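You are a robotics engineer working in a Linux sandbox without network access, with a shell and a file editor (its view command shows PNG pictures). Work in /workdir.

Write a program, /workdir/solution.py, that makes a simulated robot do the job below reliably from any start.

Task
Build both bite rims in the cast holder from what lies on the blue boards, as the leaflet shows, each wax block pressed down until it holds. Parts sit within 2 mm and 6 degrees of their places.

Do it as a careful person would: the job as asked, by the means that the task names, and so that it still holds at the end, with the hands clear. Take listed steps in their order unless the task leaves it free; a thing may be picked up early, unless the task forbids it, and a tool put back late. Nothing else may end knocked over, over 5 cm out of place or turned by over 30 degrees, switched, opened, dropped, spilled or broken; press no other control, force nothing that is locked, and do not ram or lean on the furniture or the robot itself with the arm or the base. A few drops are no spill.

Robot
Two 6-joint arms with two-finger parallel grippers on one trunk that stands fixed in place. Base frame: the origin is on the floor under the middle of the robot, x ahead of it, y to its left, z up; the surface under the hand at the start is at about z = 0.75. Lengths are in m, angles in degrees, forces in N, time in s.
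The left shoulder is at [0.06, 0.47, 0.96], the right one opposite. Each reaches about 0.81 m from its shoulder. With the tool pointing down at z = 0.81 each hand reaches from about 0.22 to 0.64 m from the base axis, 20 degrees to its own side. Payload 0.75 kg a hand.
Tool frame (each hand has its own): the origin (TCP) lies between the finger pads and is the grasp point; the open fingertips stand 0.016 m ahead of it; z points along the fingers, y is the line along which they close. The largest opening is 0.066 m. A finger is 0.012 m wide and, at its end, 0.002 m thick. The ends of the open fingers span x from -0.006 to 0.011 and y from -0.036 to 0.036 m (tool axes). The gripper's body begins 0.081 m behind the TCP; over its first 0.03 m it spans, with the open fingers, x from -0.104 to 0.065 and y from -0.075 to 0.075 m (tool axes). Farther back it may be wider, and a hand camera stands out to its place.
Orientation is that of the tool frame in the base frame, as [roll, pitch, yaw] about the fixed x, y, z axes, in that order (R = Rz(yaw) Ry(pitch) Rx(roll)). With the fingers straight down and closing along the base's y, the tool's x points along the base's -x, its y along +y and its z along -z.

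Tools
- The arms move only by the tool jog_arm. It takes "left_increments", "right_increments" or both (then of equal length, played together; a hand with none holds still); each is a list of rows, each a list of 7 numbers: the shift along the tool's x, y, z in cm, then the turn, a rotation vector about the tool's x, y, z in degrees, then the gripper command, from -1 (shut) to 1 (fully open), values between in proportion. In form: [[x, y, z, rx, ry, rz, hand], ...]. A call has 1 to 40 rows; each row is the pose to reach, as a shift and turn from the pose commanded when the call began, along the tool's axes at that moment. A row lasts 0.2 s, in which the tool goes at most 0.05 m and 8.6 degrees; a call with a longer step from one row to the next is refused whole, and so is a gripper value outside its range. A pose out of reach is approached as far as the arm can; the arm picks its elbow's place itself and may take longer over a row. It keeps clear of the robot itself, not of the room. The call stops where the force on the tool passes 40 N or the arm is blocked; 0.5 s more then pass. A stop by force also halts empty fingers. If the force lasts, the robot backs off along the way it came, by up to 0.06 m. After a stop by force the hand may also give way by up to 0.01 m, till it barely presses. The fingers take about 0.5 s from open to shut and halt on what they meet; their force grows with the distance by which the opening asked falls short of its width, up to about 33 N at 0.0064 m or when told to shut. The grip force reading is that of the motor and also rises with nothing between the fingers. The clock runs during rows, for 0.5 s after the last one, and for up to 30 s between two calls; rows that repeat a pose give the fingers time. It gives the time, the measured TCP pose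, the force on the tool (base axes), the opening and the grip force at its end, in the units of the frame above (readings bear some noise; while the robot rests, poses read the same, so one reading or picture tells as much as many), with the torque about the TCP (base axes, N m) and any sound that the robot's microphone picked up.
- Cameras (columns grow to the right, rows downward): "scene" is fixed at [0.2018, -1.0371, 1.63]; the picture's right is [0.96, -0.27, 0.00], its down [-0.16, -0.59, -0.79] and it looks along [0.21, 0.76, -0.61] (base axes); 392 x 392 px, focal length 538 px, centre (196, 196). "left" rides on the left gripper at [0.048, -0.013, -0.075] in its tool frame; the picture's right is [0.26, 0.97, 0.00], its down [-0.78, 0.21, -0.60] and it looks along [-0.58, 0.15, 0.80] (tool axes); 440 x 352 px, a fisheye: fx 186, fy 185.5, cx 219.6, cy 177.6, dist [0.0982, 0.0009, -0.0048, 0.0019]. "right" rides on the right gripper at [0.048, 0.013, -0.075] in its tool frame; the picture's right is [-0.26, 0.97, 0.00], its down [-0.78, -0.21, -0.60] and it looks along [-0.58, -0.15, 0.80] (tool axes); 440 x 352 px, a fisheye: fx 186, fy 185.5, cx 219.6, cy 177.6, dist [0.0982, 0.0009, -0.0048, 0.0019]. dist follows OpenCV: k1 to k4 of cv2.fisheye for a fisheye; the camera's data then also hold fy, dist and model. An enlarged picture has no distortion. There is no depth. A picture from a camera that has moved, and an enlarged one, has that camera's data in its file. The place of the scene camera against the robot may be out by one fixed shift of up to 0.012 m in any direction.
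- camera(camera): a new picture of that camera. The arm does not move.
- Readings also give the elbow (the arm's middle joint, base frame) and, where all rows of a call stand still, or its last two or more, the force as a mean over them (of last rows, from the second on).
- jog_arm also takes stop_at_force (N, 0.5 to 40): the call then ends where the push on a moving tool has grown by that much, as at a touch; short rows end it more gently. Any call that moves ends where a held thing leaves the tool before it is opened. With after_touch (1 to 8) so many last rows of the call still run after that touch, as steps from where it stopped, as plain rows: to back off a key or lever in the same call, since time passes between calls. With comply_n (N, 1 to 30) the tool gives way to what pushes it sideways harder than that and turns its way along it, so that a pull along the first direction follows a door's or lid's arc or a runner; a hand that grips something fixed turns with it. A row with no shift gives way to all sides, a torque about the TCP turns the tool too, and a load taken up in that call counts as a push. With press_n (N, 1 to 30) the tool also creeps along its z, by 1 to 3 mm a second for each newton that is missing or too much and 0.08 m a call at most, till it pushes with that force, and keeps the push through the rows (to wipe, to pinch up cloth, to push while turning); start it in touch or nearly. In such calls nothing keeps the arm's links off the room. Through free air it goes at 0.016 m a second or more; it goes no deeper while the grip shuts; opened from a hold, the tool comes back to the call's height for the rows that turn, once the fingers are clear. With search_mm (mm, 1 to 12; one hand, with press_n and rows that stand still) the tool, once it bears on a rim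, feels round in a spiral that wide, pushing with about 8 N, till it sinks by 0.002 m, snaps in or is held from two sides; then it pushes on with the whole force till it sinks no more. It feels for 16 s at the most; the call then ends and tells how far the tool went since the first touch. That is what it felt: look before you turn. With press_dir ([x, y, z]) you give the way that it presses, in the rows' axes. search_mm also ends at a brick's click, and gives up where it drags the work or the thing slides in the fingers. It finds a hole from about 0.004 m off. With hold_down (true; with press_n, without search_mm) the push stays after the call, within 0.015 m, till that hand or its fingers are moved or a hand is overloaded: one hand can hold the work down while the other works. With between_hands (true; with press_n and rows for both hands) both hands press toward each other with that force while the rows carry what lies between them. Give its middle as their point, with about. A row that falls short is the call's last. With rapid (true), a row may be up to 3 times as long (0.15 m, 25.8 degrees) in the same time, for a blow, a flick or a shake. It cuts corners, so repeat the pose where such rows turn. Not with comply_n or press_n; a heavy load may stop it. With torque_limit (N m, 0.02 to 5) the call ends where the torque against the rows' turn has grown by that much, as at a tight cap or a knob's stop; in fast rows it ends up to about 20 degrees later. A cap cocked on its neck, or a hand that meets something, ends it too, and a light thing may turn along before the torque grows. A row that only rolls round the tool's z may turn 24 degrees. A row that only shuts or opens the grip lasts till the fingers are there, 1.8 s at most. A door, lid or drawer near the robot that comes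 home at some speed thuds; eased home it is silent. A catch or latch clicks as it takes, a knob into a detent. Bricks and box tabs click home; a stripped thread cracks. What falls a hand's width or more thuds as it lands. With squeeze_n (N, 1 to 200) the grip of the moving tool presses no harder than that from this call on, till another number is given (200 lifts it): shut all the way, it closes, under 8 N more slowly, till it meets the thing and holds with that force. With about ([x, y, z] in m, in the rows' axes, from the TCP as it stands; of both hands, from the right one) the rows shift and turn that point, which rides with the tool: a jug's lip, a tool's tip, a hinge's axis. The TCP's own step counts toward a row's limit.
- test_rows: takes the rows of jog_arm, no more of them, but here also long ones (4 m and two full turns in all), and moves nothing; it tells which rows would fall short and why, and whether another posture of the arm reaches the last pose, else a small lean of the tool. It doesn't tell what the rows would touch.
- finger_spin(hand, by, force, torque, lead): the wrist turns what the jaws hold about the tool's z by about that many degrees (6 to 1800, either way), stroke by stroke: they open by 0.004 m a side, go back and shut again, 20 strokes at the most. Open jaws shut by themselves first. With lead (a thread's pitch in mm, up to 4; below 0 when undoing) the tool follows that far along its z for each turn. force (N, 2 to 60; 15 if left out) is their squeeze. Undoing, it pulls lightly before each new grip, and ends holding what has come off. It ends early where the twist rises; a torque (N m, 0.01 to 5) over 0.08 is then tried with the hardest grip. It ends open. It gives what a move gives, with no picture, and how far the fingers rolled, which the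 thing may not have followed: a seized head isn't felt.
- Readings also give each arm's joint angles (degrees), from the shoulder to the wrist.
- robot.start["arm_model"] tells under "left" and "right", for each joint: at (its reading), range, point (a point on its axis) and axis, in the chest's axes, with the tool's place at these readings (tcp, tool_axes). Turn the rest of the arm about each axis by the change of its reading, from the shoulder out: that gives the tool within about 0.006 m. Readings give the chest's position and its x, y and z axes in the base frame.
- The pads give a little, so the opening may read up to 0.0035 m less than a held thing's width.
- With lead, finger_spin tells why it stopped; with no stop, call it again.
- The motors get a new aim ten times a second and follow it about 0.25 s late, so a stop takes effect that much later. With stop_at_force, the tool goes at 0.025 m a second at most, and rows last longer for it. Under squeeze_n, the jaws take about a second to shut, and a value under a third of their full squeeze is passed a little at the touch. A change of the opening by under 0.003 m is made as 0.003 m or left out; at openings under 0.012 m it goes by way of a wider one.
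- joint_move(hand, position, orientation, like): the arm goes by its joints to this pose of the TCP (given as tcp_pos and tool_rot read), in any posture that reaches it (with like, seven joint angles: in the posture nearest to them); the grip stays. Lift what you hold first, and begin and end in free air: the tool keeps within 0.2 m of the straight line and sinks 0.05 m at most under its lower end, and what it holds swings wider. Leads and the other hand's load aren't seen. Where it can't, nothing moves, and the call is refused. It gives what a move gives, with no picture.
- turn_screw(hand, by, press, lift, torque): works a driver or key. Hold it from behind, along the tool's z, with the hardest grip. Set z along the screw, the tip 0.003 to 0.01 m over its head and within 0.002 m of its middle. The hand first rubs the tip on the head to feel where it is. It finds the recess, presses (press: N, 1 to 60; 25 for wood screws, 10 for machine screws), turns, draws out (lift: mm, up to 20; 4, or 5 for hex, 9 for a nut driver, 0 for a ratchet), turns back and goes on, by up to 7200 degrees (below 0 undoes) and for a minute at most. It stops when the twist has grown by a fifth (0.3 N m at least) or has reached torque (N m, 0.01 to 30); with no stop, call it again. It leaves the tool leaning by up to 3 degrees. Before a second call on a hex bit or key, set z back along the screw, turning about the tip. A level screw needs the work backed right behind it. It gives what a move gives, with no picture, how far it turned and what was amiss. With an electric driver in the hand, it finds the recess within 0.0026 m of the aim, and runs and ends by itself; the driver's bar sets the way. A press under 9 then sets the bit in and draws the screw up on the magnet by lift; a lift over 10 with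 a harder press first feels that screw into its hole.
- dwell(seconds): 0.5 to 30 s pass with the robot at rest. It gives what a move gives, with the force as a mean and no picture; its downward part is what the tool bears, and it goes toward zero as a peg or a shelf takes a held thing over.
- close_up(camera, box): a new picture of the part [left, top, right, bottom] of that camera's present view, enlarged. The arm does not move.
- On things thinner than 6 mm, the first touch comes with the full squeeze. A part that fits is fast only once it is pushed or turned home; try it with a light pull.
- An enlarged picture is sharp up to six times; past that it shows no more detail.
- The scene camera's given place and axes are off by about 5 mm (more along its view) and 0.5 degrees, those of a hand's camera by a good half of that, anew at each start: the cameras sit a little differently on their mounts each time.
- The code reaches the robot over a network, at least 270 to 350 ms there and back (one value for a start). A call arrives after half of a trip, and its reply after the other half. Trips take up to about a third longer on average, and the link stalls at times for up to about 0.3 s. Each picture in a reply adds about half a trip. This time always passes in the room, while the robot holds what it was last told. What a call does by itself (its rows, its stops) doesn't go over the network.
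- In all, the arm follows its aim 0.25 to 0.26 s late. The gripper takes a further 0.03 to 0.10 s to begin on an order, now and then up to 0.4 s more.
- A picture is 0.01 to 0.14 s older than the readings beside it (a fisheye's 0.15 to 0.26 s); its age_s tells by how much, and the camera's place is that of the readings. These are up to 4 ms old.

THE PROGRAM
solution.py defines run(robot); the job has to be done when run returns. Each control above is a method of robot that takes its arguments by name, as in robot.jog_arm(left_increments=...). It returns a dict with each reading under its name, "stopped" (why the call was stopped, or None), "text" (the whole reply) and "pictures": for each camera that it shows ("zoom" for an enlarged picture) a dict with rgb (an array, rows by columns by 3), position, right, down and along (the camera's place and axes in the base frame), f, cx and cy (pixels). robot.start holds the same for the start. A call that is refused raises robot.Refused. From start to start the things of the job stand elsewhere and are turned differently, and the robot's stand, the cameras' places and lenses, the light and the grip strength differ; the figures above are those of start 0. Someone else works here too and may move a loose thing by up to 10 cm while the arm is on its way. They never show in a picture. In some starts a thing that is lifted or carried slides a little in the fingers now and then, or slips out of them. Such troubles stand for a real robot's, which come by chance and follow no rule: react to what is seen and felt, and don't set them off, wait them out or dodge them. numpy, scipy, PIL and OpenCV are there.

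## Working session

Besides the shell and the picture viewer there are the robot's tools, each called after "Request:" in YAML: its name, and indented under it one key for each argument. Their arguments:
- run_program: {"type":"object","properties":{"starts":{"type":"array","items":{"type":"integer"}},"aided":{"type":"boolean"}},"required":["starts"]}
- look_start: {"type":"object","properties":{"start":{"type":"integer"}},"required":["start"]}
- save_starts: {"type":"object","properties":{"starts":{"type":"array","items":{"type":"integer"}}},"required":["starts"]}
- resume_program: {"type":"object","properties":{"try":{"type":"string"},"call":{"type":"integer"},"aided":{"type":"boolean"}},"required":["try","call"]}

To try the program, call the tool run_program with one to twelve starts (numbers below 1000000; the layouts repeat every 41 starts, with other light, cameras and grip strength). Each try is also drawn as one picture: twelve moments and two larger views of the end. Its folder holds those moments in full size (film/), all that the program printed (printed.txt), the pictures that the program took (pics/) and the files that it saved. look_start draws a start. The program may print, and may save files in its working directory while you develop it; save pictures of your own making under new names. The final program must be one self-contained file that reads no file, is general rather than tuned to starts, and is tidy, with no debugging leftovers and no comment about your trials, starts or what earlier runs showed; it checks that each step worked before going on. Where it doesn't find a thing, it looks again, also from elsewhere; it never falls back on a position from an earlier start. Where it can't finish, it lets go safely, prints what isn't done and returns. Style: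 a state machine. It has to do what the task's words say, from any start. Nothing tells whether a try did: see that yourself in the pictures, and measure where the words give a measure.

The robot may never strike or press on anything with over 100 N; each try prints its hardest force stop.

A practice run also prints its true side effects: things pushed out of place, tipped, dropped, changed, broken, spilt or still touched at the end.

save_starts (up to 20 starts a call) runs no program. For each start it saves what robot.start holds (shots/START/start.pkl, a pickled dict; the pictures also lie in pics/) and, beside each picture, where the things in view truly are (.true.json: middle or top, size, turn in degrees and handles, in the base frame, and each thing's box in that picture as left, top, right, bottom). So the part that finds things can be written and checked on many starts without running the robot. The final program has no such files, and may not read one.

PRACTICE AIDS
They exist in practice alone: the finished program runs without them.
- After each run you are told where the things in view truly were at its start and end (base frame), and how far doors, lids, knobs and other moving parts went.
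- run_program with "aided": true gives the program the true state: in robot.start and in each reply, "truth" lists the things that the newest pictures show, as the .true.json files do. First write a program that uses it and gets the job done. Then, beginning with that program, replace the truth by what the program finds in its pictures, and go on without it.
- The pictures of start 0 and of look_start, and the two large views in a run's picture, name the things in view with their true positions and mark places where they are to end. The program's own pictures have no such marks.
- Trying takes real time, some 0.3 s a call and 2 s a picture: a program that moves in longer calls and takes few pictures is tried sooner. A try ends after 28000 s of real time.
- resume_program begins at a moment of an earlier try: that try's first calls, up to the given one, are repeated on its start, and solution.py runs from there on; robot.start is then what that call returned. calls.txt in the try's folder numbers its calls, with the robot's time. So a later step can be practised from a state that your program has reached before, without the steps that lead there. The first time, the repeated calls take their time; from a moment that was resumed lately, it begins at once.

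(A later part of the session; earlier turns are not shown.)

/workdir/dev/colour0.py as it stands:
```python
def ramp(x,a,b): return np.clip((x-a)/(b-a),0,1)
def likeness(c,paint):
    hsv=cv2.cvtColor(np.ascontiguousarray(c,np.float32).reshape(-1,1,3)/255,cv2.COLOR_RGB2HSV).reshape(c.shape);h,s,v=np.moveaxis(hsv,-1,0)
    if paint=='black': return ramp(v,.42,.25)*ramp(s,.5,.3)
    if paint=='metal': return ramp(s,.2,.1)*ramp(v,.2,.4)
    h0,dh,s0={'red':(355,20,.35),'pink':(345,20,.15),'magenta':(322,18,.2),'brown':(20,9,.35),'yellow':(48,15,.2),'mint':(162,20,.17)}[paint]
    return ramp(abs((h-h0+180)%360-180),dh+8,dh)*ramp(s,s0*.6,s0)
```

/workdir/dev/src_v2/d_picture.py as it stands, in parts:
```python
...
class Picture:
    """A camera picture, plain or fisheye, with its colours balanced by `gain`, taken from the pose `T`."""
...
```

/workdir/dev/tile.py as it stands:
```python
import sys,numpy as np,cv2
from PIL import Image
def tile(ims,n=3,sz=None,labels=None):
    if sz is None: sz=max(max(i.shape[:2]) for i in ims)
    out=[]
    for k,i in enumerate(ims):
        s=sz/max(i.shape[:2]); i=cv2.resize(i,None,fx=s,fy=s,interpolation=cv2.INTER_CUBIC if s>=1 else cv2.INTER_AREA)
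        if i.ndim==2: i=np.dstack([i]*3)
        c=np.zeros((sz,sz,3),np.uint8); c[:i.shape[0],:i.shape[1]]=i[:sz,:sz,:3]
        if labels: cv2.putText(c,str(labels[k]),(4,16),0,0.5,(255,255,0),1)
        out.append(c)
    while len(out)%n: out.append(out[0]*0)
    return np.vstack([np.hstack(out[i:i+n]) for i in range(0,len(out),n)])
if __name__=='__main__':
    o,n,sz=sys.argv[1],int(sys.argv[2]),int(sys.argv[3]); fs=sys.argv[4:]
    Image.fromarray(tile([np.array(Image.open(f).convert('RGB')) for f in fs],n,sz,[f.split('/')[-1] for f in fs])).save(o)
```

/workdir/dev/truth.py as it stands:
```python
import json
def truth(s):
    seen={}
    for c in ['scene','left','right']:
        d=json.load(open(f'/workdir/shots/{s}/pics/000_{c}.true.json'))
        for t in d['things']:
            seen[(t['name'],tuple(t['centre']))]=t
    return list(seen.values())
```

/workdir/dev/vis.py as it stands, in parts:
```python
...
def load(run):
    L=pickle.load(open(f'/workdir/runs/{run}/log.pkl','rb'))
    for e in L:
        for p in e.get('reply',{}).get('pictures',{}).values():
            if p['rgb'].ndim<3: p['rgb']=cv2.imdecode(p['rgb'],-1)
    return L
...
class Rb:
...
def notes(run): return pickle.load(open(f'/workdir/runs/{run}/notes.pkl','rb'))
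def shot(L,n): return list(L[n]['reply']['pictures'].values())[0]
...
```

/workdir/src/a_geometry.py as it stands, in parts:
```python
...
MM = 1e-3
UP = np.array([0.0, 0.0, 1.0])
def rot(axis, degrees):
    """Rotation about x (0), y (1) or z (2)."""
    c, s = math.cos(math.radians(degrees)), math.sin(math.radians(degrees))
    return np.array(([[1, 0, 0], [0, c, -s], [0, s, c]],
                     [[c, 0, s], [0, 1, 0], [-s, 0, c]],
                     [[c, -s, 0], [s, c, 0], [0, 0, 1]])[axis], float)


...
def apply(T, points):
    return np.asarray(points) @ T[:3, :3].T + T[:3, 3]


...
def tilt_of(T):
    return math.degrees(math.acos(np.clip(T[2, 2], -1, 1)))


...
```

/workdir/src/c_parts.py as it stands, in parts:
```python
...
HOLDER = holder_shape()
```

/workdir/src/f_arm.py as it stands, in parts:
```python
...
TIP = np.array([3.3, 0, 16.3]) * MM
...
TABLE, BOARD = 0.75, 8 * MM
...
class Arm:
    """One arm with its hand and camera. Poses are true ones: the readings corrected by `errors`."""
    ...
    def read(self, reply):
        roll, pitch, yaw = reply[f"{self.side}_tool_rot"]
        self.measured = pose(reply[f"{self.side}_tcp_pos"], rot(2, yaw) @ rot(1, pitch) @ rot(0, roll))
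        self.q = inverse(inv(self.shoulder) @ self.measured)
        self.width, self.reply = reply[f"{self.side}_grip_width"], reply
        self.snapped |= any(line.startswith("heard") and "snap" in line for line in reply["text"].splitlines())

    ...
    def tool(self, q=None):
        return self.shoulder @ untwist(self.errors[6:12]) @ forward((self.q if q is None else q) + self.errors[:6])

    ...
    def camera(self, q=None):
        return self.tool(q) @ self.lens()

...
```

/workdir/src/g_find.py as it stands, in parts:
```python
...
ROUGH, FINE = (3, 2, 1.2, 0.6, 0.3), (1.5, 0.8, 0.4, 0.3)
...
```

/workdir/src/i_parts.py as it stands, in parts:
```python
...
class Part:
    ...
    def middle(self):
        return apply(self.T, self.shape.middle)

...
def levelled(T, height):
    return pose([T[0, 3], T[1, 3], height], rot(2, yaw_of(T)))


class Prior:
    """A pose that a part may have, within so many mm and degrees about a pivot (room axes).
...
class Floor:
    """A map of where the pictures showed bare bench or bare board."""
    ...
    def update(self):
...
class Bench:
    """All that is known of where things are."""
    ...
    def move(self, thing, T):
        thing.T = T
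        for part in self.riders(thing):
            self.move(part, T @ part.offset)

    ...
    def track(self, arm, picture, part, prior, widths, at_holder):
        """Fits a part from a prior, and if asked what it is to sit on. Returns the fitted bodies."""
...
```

```bash
cd /workdir; cut -c1-190 runs/017_start10/trace.txt | sed -n '255,264p'; echo;  for s in 0 2 7; do tail -6 runs/017_start$s/trace.txt | cut -c1-190; done; cut -c1-190 runs/017_start10/trace.txt | sed -n '26,43p;85,113p'
```

```text
 582 1242     obs 29 *40 s [51, 68]  err[-3.4  2.2 -0.5] yaw -1.4 tilt 7.3/0.0 miss [-0.0 -2.9 -0.2  4.9 -5.4 -2.0] H err[ 0.6  3.8 -0.6] 
 584 1248     obs *46 42 s [57, 58]  err[-3.3 -1.0 -1.3] yaw  4.9 tilt 0.0/0.0 miss [ 2.3 -3.8  0.0  0.1  0.2  4.6] H err[ 1.0  2.9 -1.4] 
 586 1253     obs 34 *42 s [49, 71]  err[ 0.5 -0.2  1.7] yaw  0.3 tilt 2.0/0.0 miss [ 2.7 -0.4  1.3 -2.1 -0.3 -0.3] H err[ 1.7  3.8 -0.0] 
 588 1260     obs *47 53 s [54, 68]  err[ 0.2  3.8  0.1] yaw  0.1 tilt 0.2/0.0 miss [ 0.6 -0.8  0.8 -0.0  0.1 -1.4] H err[ 0.8  4.3 -0.6] 
 590 1263     obs *44 44 s [58, 59, 67]  err[-0.3  3.5  0.9] yaw  0.9 tilt 0.3/0.0 miss [ 1.1 -1.0  1.3 -0.2  0.2  0.2] H err[ 0.6  4.3 -0.6] 
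 590 1263 done review None None
 590 1263   hold mint cast left w 57 lean -24 q [ -39.9   53.2   61.4  -22.3   52.6 -125.5] cost 2.7+4.0
 593 1277     obs *83 39 s [84]  err[  0.8  -0.2 -11.7] yaw  0.5 tilt 0.0/0.0
 595 1280     obs *27 27 s [32]  err[  0.8  -0.2 -11.7] yaw  0.5 tilt 0.0/0.0
 595 1280   XX observe the mint cast is not where it was expected

 451  951 done release second pink block [330.3 -41.7 792.9]
 456  958     obs *41 44 s [46, 75]  err[ 0.6 -0.8  0.4] yaw  0.9 tilt 0.1/0.0 miss [ 0.2  0.7  0.7 -0.2  0.2 -0.2] H err[ 0.7 -0.6 -0.5] 
 458  961     obs *47 47 s [57, 46, 74]  err[ 0.2 -1.1  0.9] yaw  0.4 tilt 0.2/0.0 miss [-0.3 -0.0  1.2 -0.2  0.1 -0.7] H err[ 0.5 -0.8 -0.4] 
 460  964     obs *61 63 s [67, 74]  err[ 0.0 -0.8  0.8] yaw  0.4 tilt 0.2/0.0 miss [-0.4  0.8  0.7 -0.4 -0.2 -0.8] H err[ 1.0 -0.4  0.1] 
 462  967     obs *60 61 s [67, 66, 76]  err[ 0.2 -0.7  0.8] yaw  0.1 tilt 0.1/0.0 miss [-0.3  1.4  0.5 -0.2 -0.1 -0.7] H err[ 0.9 -0.3  0.1] 
 462  967 done review None None
 373  740 done release second pink block [ 446.7   67.2  794.0]
 380  763     obs *59 57 s [65, 76]  err[ 0.7  0.3  1.0] yaw  0.0 tilt 0.2/0.0 miss [-0.4 -0.5  1.2  0.1 -0.1 -0.7] H err[ 1.2  0.4 -0.5] 
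 382  765     obs *73 73 s [80, 64, 77]  err[ 0.6  1.0  0.1] yaw  0.8 tilt 0.5/0.0 miss [ 0.4 -0.5  0.8  0.1 -0.4  0.3] H err[ 1.3  0.3 -0.8] 
 384  769     obs *65 68 s [74, 77]  err[ 0.7  0.2  1.0] yaw  1.1 tilt 0.3/0.0 miss [-0.5 -0.7  1.3  0.1  0.2 -0.7] H err[ 1.5 -0.1 -0.2] 
 386  771     obs *62 62 s [69, 74, 77]  err[ 1.2  0.9  1.0] yaw  0.3 tilt 0.2/0.0 miss [-0.4 -0.3  0.9  0.1 -0.0 -2.4] H err[ 1.1  0.1  0.0] 
 386  771 done review None None
 519 1036 done release second pink block [ 472.2   94.2  793.4]
 524 1045     obs *50 47 s [55, 70]  err[-0.7  1.8  0.6] yaw -0.1 tilt 0.1/0.0 miss [-1.2 -0.0  0.4  0.0  0.0  0.2] H err[-0.1  1.1 -0.0] 
 526 1048     obs *77 77 s [82, 61, 71]  err[ 0.1  1.4  0.7] yaw  0.1 tilt 0.3/0.0 miss [-0.7 -0.4  0.9 -0.2 -0.3  0.3] H err[-0.2  0.9 -0.4] 
 528 1051     obs *68 62 s [74, 70]  err[-0.3  0.5  1.4] yaw -0.3 tilt 0.1/0.0 miss [-1.2 -0.4  1.5  0.2 -0.2  0.1] H err[ 0.0  0.9  0.1] 
 530 1054     obs *57 57 s [65, 76, 75]  err[-0.0  0.7  1.3] yaw -0.6 tilt 0.1/0.0 miss [-0.6 -0.1  0.8  0.1 -0.0 -0.4] H err[-0.1  0.8  0.4] 
 530 1054 done review None None
 128  252   hold mint cast left w 58 lean -32 q [  0.4  43.0  88.1 -39.1  57.5 -67.1] cost 10.7+2.1
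 130  261     obs *76 76 s [80]  err[ 1.3  3.3  0.5] yaw  0.2 tilt 0.1/0.0
 132  264     obs *79 79 s [82]  err[ 1.6  3.4  0.4] yaw  0.2 tilt 0.1/0.0
 135  270     settle 2 calls [ 0.7 -0.6 -0.5 -0.3 -0.1 -0.0]
 136  272     grip 0.0 -> 57.3
 138  274     obs 69 *69 69 66 s [74]  err[ 1.7  3.0 -0.5] yaw -0.1 tilt 0.1/0.0 held [-0.1  0.0 -0.8 -0.0 -0.3  0.0]
 141  290     obs *66 67 s [74, 73]  err[ 0.5  3.3 -0.4] yaw -0.1 tilt 0.3/4.0 miss [-2.7  2.4 36.7  0.2  0.1  0.4] H err[ 1.3  2.7 -0.4] 
 144  296     settle 2 calls [ 0.7 -0.1  0.4 -0.0  0.4  0.3]
 145  296     obs *67 72 s [75, 70]  err[ 1.0  3.3  0.4] yaw  0.7 tilt 0.1/3.0 miss [ 1.0  0.9  7.4 -0.3  0.1  0.0] H err[ 1.1  3.5 -0.2] 
 150  304     settle 4 calls [ 0.1  0.6 -1.0 -0.2 -0.7  0.2]
 151  304     obs *68 72 s [76, 73]  err[ 0.0  2.8 -0.0] yaw -0.2 tilt 1.2/4.0 miss [-0.7  0.4  5.8  0.9 -0.3  0.1] H err[ 1.0  3.3 -0.1] 
 153  308     settle 1 calls [-0.5  0.2  0.3  0.3  0.2 -0.3]
 154  308     obs *67 71 s [74, 77]  err[ 0.3  3.2  0.4] yaw  0.5 tilt 0.4/3.0 miss [ 0.1 -1.0  7.5  0.3  0.3 -0.1] H err[ 1.4  3.7 -0.4] 
 156  312     settle 1 calls [-0.4 -0.2  0.9  0.1  0.4 -0.1]
 157  312     obs *69 72 s [75, 71]  err[-0.1  3.3 -0.1] yaw  0.4 tilt 0.1/2.0 miss [-0.1 -0.1  8.0 -0.2  0.0 -0.2] H err[ 1.1  3.4 -0.4] 
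 160  317     press 1 [-2.8, 5.01, 6.45]
 161  320     grip 67.0 -> 65.9
 163  322     obs *77 78 s [81, 77]  err[ 0.6  2.4  1.1] yaw  0.2 tilt 0.1/0.0 miss [-0.6 -0.5  0.4 -0.1  0.1  0.6] H err[ 1.2  3.1  0.5] 
 235  519   hold upper baseplate left w 55 lean -16 q [-32.8  48.3  71.0 -14.8  70.5 -57.7] cost 0.2+3.8
 237  529     obs *80 80 s [83]  err[ 0.9  3.6  0.1] yaw  0.1 tilt 0.0/0.0
 239  532     obs *81 81 s [84]  err[ 1.0  3.9  0.1] yaw  0.1 tilt 0.1/0.0
 241  536     grip 0.0 -> 52.8
 243  538     obs *80 80 80 80 s [84]  err[ 0.7  3.4  0.5] yaw  0.9 tilt 0.1/0.0 held [ 0.1  0.1 -0.5  0.1 -0.1  0.2]
 246  554     obs *77 78 s [82, 50, 74]  err[ 1.2  3.1 -0.5] yaw  0.2 tilt 0.3/1.0 miss [-2.2  0.5 39.4  0.3  0.2 -0.0] H err[ 1.5  3.2 -0.1] 
 252  565     settle 5 calls [ 0.4  0.0  0.3 -1.5  0.5  0.1]
 253  565     obs *80 80 s [84, 67, 75]  err[ 0.4  2.8 -0.5] yaw  0.5 tilt 1.5/1.0 miss [ 0.2  0.8  9.5 -0.6 -1.4  0.5] H err[ 1.4  3.1 -0.1] 
 259  576     settle 5 calls [-0.2  0.3 -0.2 -0.7  1.4 -0.2]
 260  576     obs *80 81 s [84, 64, 75]  err[ 0.4  3.2 -0.1] yaw  0.8 tilt 1.5/1.0 miss [-0.2 -0.2  8.5 -1.4 -0.5 -0.2] H err[ 1.4  3.2  0.2] 
 263  581     press 1 [-5.17, 6.71, 5.37]
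 264  583     grip 64.0 -> 63.8
 266  585     obs *79 79 s [84, 70, 78]  err[ 1.2  2.5  2.1] yaw  0.9 tilt 0.1/0.0 miss [ 0.1  0.1  0.3 -0.1  0.1  0.3] H err[ 1.9  2.6  1.6] 
 266  585 done release upper baseplate [ 480.2   34.5  783.8]
 266  585   hold curved block right w 10 lean -24 q [  65.0   43.0   85.6  -35.6   43.2 -100.8] cost 1.0+3.3
 270  606     obs *78 79 s [82]  err[ 1.3  1.3 -0.1] yaw  0.9 tilt 0.1/0.0
 272  611     obs *76 76 s [79]  err[ 1.2  1.8 -0.7] yaw  0.8 tilt 0.0/0.0
 275  617     settle 2 calls [ 0.6  0.3 -0.1 -0.5 -0.1 -0.1]
 276  618     grip 0.0 -> 11.2
 278  620     obs 59 *60 60 63 s [68]  err[ 2.0  2.4 -1.0] yaw  0.4 tilt 0.4/2.0 held [-2.1 -1.1  0.6  1.0 -0.2 -1.4]
 282  642     obs *65 66 s [74, 82, 66]  err[ 0.6  3.1 -1.0] yaw  0.7 tilt 0.5/3.0 miss [-0.8  1.1 38.1 -0.1  0.5  0.9] H err[ 1.8  3.7 -1.1] 
 293  662     settle 10 calls [ 0.8  1.5 -0.9 -0.2 -0.5 -0.2]
 294  662     obs *65 66 s [73, 82, 66]  err[ 1.2  2.6 -0.4] yaw -0.2 tilt 0.3/4.0 miss [-0.9  0.8  2.2  0.2 -0.2  1.7] H err[ 1.5  3.3 -0.6] 
 305  681     settle 10 calls [ 1.1  1.4  1.7  0.7 -0.8 -0.1]
 306  681     obs *62 63 s [71, 79, 65]  err[ 0.7  3.0 -1.0] yaw  0.5 tilt 1.0/6.0 miss [-1.0  1.1  4.7  0.9  0.7  0.9] H err[ 1.7  3.3 -0.7] 
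 311  690     settle 4 calls [ 0.0  0.6  1.0  1.2 -0.3 -0.2]
 312  690     obs *62 63 s [70, 81, 61]  err[ 0.8  2.5 -0.6] yaw  0.8 tilt 1.2/6.0 miss [-1.0  0.6  4.2  0.2  1.2 -0.2] H err[ 1.6  3.2 -0.7] 
 318  700     settle 5 calls [-0.1  0.8  0.9  1.3 -0.3 -0.1]
 319  700     obs *60 63 s [69, 83, 68]  err[ 1.3  2.3 -1.0] yaw  0.3 tilt 1.3/7.0 miss [-0.7  0.0  4.0  0.3  1.4  0.3] H err[ 1.6  3.3 -0.9] 
```

```bash
cd /workdir/dev; export OMP_NUM_THREADS=1; cat >> vis.py <<'EOF'
TRUENAME={'mint cast':'mint upper jaw cast','yellow cast':'yellow lower jaw cast','curved block':'curved wax block','cast holder':'twin cast holder'}
def redo(L,note):
    """bench, arm, picture, part and priors as they were at an observation"""
    n=note['n'];a=Arm(Rb(L),note['side']);a.errors=note['errors'];k=n
    while L[k]['call'] in('camera','close_up'): k-=1
    a.read(L[k]['reply']);pic=Picture(shot(L,n),a.gain,a.camera());b=BENCH
    for p,T,o in zip((b.holder,*b.parts),note['T'],note['offsets']): p.T,p.offset=T,o
    b.move(b.holder,levelled(b.holder.T,TABLE));part=b.parts[note['part']];pr=[]
    for v in note['priors']: q=Prior.__new__(Prior);q.__dict__.update(v);pr.append(q)
    return b,a,pic,part,pr
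BENCH=Bench()
def truth_at(L,n,part):
    nm=TRUENAME.get(part.name) or ('straight %s wax block'%part.name.split()[1] if part.shape.rolls else part.name)
    for k in range(n,max(n-3,0),-1):
        c=[t for t in L[k].get('reply',{}).get('truth') or [] if t['name']==nm]
        if c: return min(c,key=lambda t:np.linalg.norm(np.array(t['centre'])-part.middle()))
EOF
cat > tilts.py <<'EOF'
from vis import *
out=[]
for r in sys.argv[2:]:
    L=load(r);N=notes(r)
    for note in N:
        if note['held'] is None or not note['at_holder']: continue
        b,a,pic,part,pr=redo(L,note);t=truth_at(L,note['n'],part)
        if not t: continue
        pinch=apply(a.tool(),TIP-4*MM*UP);row=[]
        for turn in(0.3,2,4,8):
            f=b.track(a,pic,part,Prior(pr[0].T,pinch,[1.5,1.5,1],[turn,turn,4]),FINE if turn!=8 else ROUGH,True);T=pic.T@f[part].T;H=pic.T@f[b.holder].T
            th=truth_at(L,note['n'],b.holder);e=(apply(T,part.shape.middle)-t['centre']-(apply(H,HOLDER.middle)-th['centre']))*1e3
            row+=[tilt_of(T),f[part].merit,np.hypot(*e[:2])]
        out.append((r,note['n'],note['part'],t['tilt'],*row))
pickle.dump(out,open(sys.argv[1],'wb'))
EOF
(python tilts.py /tmp/t1.pkl 017_start0 017_start10 & python tilts.py /tmp/t2.pkl 017_start2 017_start7 017_start14; wait); python - <<'EOF'
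import pickle,numpy as np
np.set_printoptions(precision=2,suppress=True,linewidth=200)
o=pickle.load(open('/tmp/t1.pkl','rb'))+pickle.load(open('/tmp/t2.pkl','rb'));A=np.array([r[2:] for r in o])
for nm,ps in(('cast',(0,5)),('plate',(1,6)),('curved',(2,)),('bar',(3,4,7,8))):
    for lo,hi in((0,1),(2,3),(4,20)):
        B=A[np.isin(A[:,0],ps)&(A[:,1]>=lo)&(A[:,1]<=hi)]
        if len(B): print(nm,lo,hi,len(B),'true %.1f'%B[:,1].mean(),'tilt',B[:,2::3].mean(0),'max',B[:,2::3].max(0),'merit',B[:,3::3].mean(0),'xy',B[:,4::3].mean(0),B[:,4::3].max(0))
EOF
```

```text
cast 0 1 15 true 0.4 tilt [0.38 0.66 0.73 0.86] max [0.71 1.56 1.66 1.69] merit [0.68 0.69 0.69 0.67] xy [0.68 0.69 0.7  0.74] [1.11 1.13 1.11 1.12]
cast 2 3 10 true 2.2 tilt [0.82 1.59 1.66 1.74] max [2.2  2.28 2.2  2.81] merit [0.67 0.69 0.69 0.68] xy [0.61 0.65 0.66 0.68] [1.2  1.3  1.32 1.45]
cast 4 20 4 true 4.0 tilt [0.65 2.78 3.17 3.42] max [1.21 3.34 3.64 3.72] merit [0.68 0.71 0.71 0.7 ] xy [1.06 1.05 1.05 1.09] [1.33 1.26 1.29 1.43]
plate 0 1 31 true 0.5 tilt [0.37 0.71 0.77 0.76] max [1.54 1.76 1.84 1.88] merit [0.7  0.71 0.71 0.7 ] xy [0.6  0.6  0.59 0.6 ] [1.06 1.08 1.08 1.09]
plate 2 3 2 true 3.0 tilt [0.24 1.95 2.46 2.66] max [0.29 2.23 2.82 3.04] merit [0.76 0.79 0.79 0.79] xy [0.94 0.89 0.9  0.89] [1.2  1.03 1.01 0.97]
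plate 4 20 3 true 5.7 tilt [0.62 1.91 2.49 2.73] max [1.43 2.33 3.12 3.52] merit [0.75 0.77 0.77 0.77] xy [0.94 0.71 0.63 0.6 ] [1.8  1.46 1.32 1.23]
curved 0 1 5 true 0.6 tilt [0.33 0.56 0.68 0.86] max [0.79 1.09 1.27 1.33] merit [0.61 0.61 0.61 0.61] xy [0.38 0.37 0.37 0.37] [0.72 0.73 0.74 0.76]
curved 2 3 3 true 2.3 tilt [0.46 1.99 2.25 2.35] max [0.53 2.14 2.41 2.65] merit [0.62 0.64 0.64 0.64] xy [0.83 0.8  0.8  0.8 ] [1.36 1.4  1.41 1.43]
curved 4 20 4 true 5.8 tilt [0.94 2.19 3.21 3.99] max [1.33 2.96 4.28 5.3 ] merit [0.62 0.64 0.64 0.64] xy [0.99 0.99 0.99 0.98] [1.1  1.12 1.17 1.19]
bar 0 1 44 true 0.4 tilt [0.38 0.74 1.19 1.58] max [1.45 2.11 4.56 4.89] merit [0.56 0.56 0.56 0.57] xy [0.84 0.84 0.85 0.84] [2.02 2.06 2.16 2.25]
bar 2 3 3 true 2.0 tilt [1.24 1.41 2.66 2.59] max [1.51 1.52 4.59 4.94] merit [0.57 0.58 0.57 0.57] xy [0.78 0.78 0.88 0.86] [1.11 1.07 1.12 1.06]
```

View /workdir/runs/017_start2/film.png

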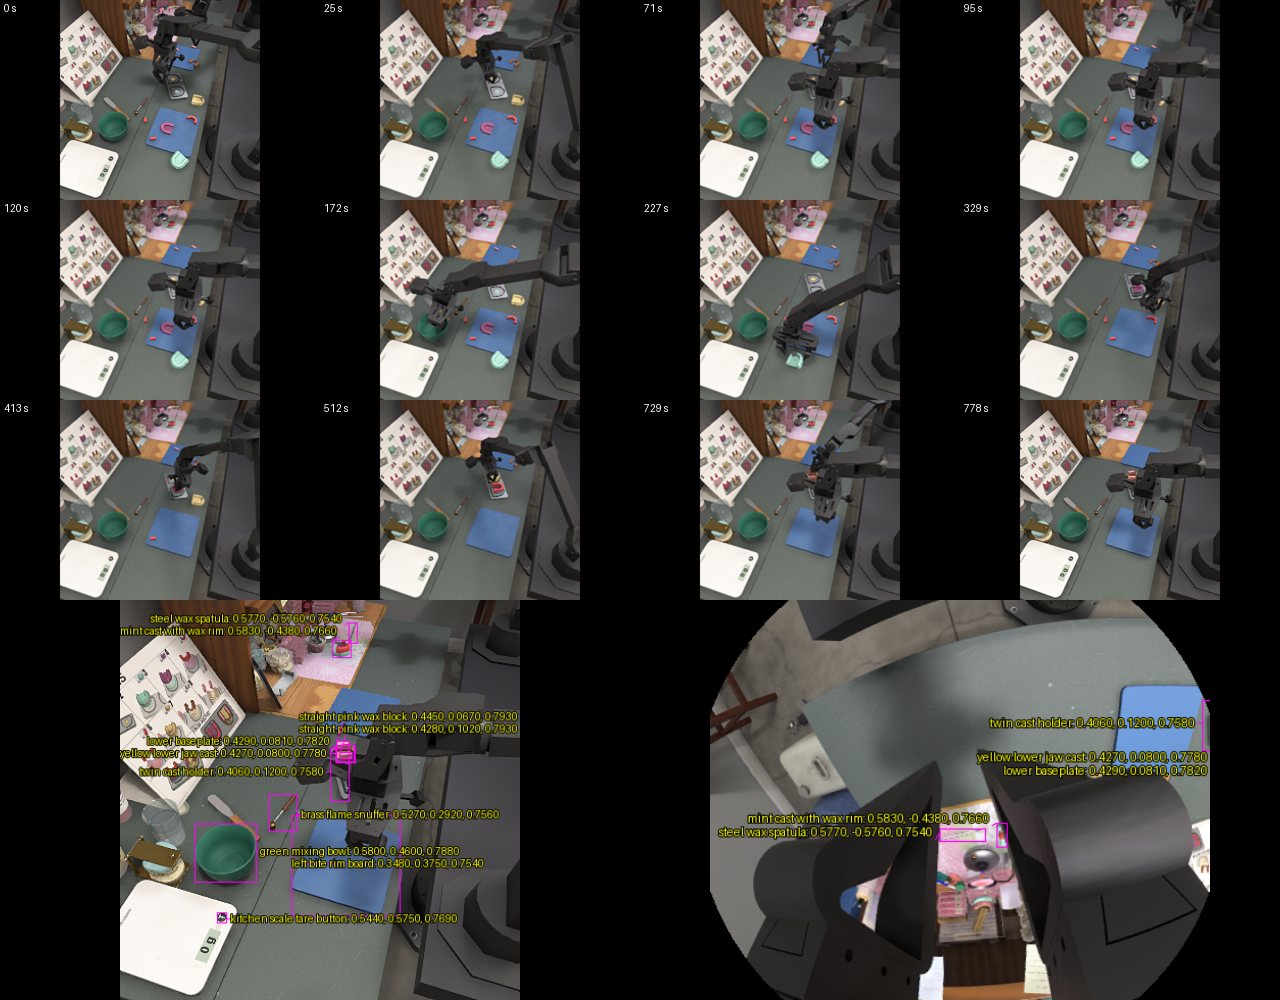

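```bash
cd /workdir; ls runs/017_start2 runs/017_start2/film | head -40; ls; cat dev/built.py
```

```text
runs/017_start2:
calls.txt
film
film.png
floor.pkl
log.pkl
notes.pkl
pics
printed.txt
solution.py
trace.txt

runs/017_start2/film:
00_0s.png
01_25s.png
02_71s.png
03_95s.png
04_120s.png
05_172s.png
06_227s.png
07_329s.png
08_413s.png
09_512s.png
10_729s.png
11_778s.png
__pycache__
dev
pics
runs
shots
solution.py
src
start0
view
from vis import *
import collections
R=collections.defaultdict(list)
for run in [f'015_start{s}' for s in (1,2,3,4,5,7,10,14,16)]:
    L=pickle.load(open(f'/workdir/runs/{run}/log.pkl','rb'));N=notes(run);seen=set()
    for note in N:
        if not note['at_holder']: continue
        tr=L[note['n']]['reply']['truth'];H=[t for t in tr if t['name']=='twin cast holder']
        if not H: continue
        H=H[0];Th=pose(H['centre'],rot(2,H['yaw']))
        h=Part('h',HOLDER);P=[h,*leaflet(h)]
        from slips import truth_of
        for p,T,b in zip(P[1:],note['T'][1:],note['built'][1:]):
            if not b: continue
            p.T=T;t=truth_of(L,note['n'],p)
            if t and np.linalg.norm(np.array(t['centre'])-p.middle())<.01:
                key=(p.name,tuple(t['centre']),t['yaw'])
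                if key in seen: continue
                seen.add(key);m=180 if p.symmetric else 360
                R[p.name,run].append([*apply(inv(Th),t['centre'])[:2]*1e3,t['centre'][2]*1e3,(t['yaw']-H['yaw']+m/2)%m-m/2,t['tilt']])
h=Part('h',HOLDER)
for p in leaflet(h):
    A=np.array([np.mean(v,0) for k,v in R.items() if k[0]==p.name])
    if len(A): print(p.name,len(A),A.mean(0),A.std(0),'model',apply(p.nominal(),p.shape.middle)*1e3)
```

```bash
cd /workdir/dev; cat > /tmp/d4.py <<'EOF'
import sys; sys.path.insert(0,'/workdir/dev')
from vis import *
from truth import truth
for s in (0,2,4,7,10,14):
    f=Floor();f.votes=pickle.load(open(f'/workdir/runs/017_start{s}/floor.pkl','rb')).astype(float);f.weight[:]=1;f.update()
    for t in truth(s):
        if 'rim board' in t['name']:
            P=(f.cells[f.heights>TABLE+MM]-t['centre'][:2]);P=P[np.linalg.norm(P,axis=1)<.16]@rot(2,t['yaw'])[:2,:2]*1e3
            print(s,t['name'][:5],t['size'],P.min(0),P.max(0))
EOF
python /tmp/d4.py; cut -c1-150 ../runs/017_start2/trace.txt | grep -n "hold\|stage\|XX\|done" | tail -14; grep -h "settle" ../runs/017_start*/trace.txt | awk '{c[$4]++} END{for(k in c) print k,c[k]}' | sort -n | tr '\n' ';'
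```

```text
0 right [0.2, 0.19, 0.008] [-103.17  -97.62] [103.17  97.62]
0 left  [0.2, 0.19, 0.008] [-102.51  -99.02] [102.37  97.17]
2 right [0.2, 0.19, 0.008] [-104.07  -98.37] [102.17  96.27]
2 left  [0.2, 0.19, 0.008] [-100.15  -99.13] [100.18  97.13]
4 left  [0.2, 0.19, 0.008] [-105.29  -98.44] [101.44  96.17]
4 right [0.2, 0.19, 0.008] [-100.  -97.] [100.  95.]
7 right [0.2, 0.19, 0.008] [-104.  -96.] [98. 94.]
7 left  [0.2, 0.19, 0.008] [-102.  -93.] [98. 95.]
10 left  [0.2, 0.19, 0.008] [-105.2   -96.18] [99.16 98.08]
10 right [0.2, 0.19, 0.008] [-105.  -93.] [97. 99.]
14 left  [0.2, 0.19, 0.008] [-103.  -99.] [99. 91.]
14 right [0.2, 0.19, 0.008] [-103.65  -99.38] [101.79  95.32]
98: 251  478   hold yellow cast left w 58 lean -8 q [-46.1  26.8 112.8 -10.6  46.8 -42.5] cost 0.0+0.0
110: 272  519 done release yellow cast [ 429.1   79.6  777.8]
111: 272  519   hold lower baseplate left w 55 lean -16 q [ -56.1   63.9   39.7  -17.1   70.5 -111.7] cost 4.3+0.8
113: 274  524   hold lower baseplate left w 55 lean -24 q [ -53.2   62.3   44.8  -26.9   66.2 -105.1] cost 4.2+2.8
127: 303  570 done release lower baseplate [ 432.0   81.1  782.5]
128: 303  570   hold first pink block right w 29 lean -32 q [  24.3   23.7  131.7   93.4   21.6   55.7] cost 23.7+10.1
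130: 306  586   hold first pink block right w 29 lean -35 q [  23.8   24.2  133.7  108.3   22.5   39.8] cost 26.4+19.7
134: 312  597   stage [428.0 -52.0 764.0] 180 0
138: 319  615 done set_down first pink block [426.8 -51.8 764.1]
139: 319  615   hold first pink block left w 10 lean -24 q [ -48.8   57.5   54.1  -21.6   51.8 -131.4] cost 1.8+1.0
150: 339  671 done release first pink block [ 429.1  103.0  793.8]
151: 339  671   hold second pink block right w 10 lean -33 q [ 48.4  43.2  87.2 -40.9  52.5 -69.8] cost 1.5+2.5
165: 373  740 done release second pink block [ 446.7   67.2  794.0]
170: 386  771 done review None None
1 46;2 44;3 12;4 6;5 7;6 2;7 3;8 1;9 1;10 3;
```

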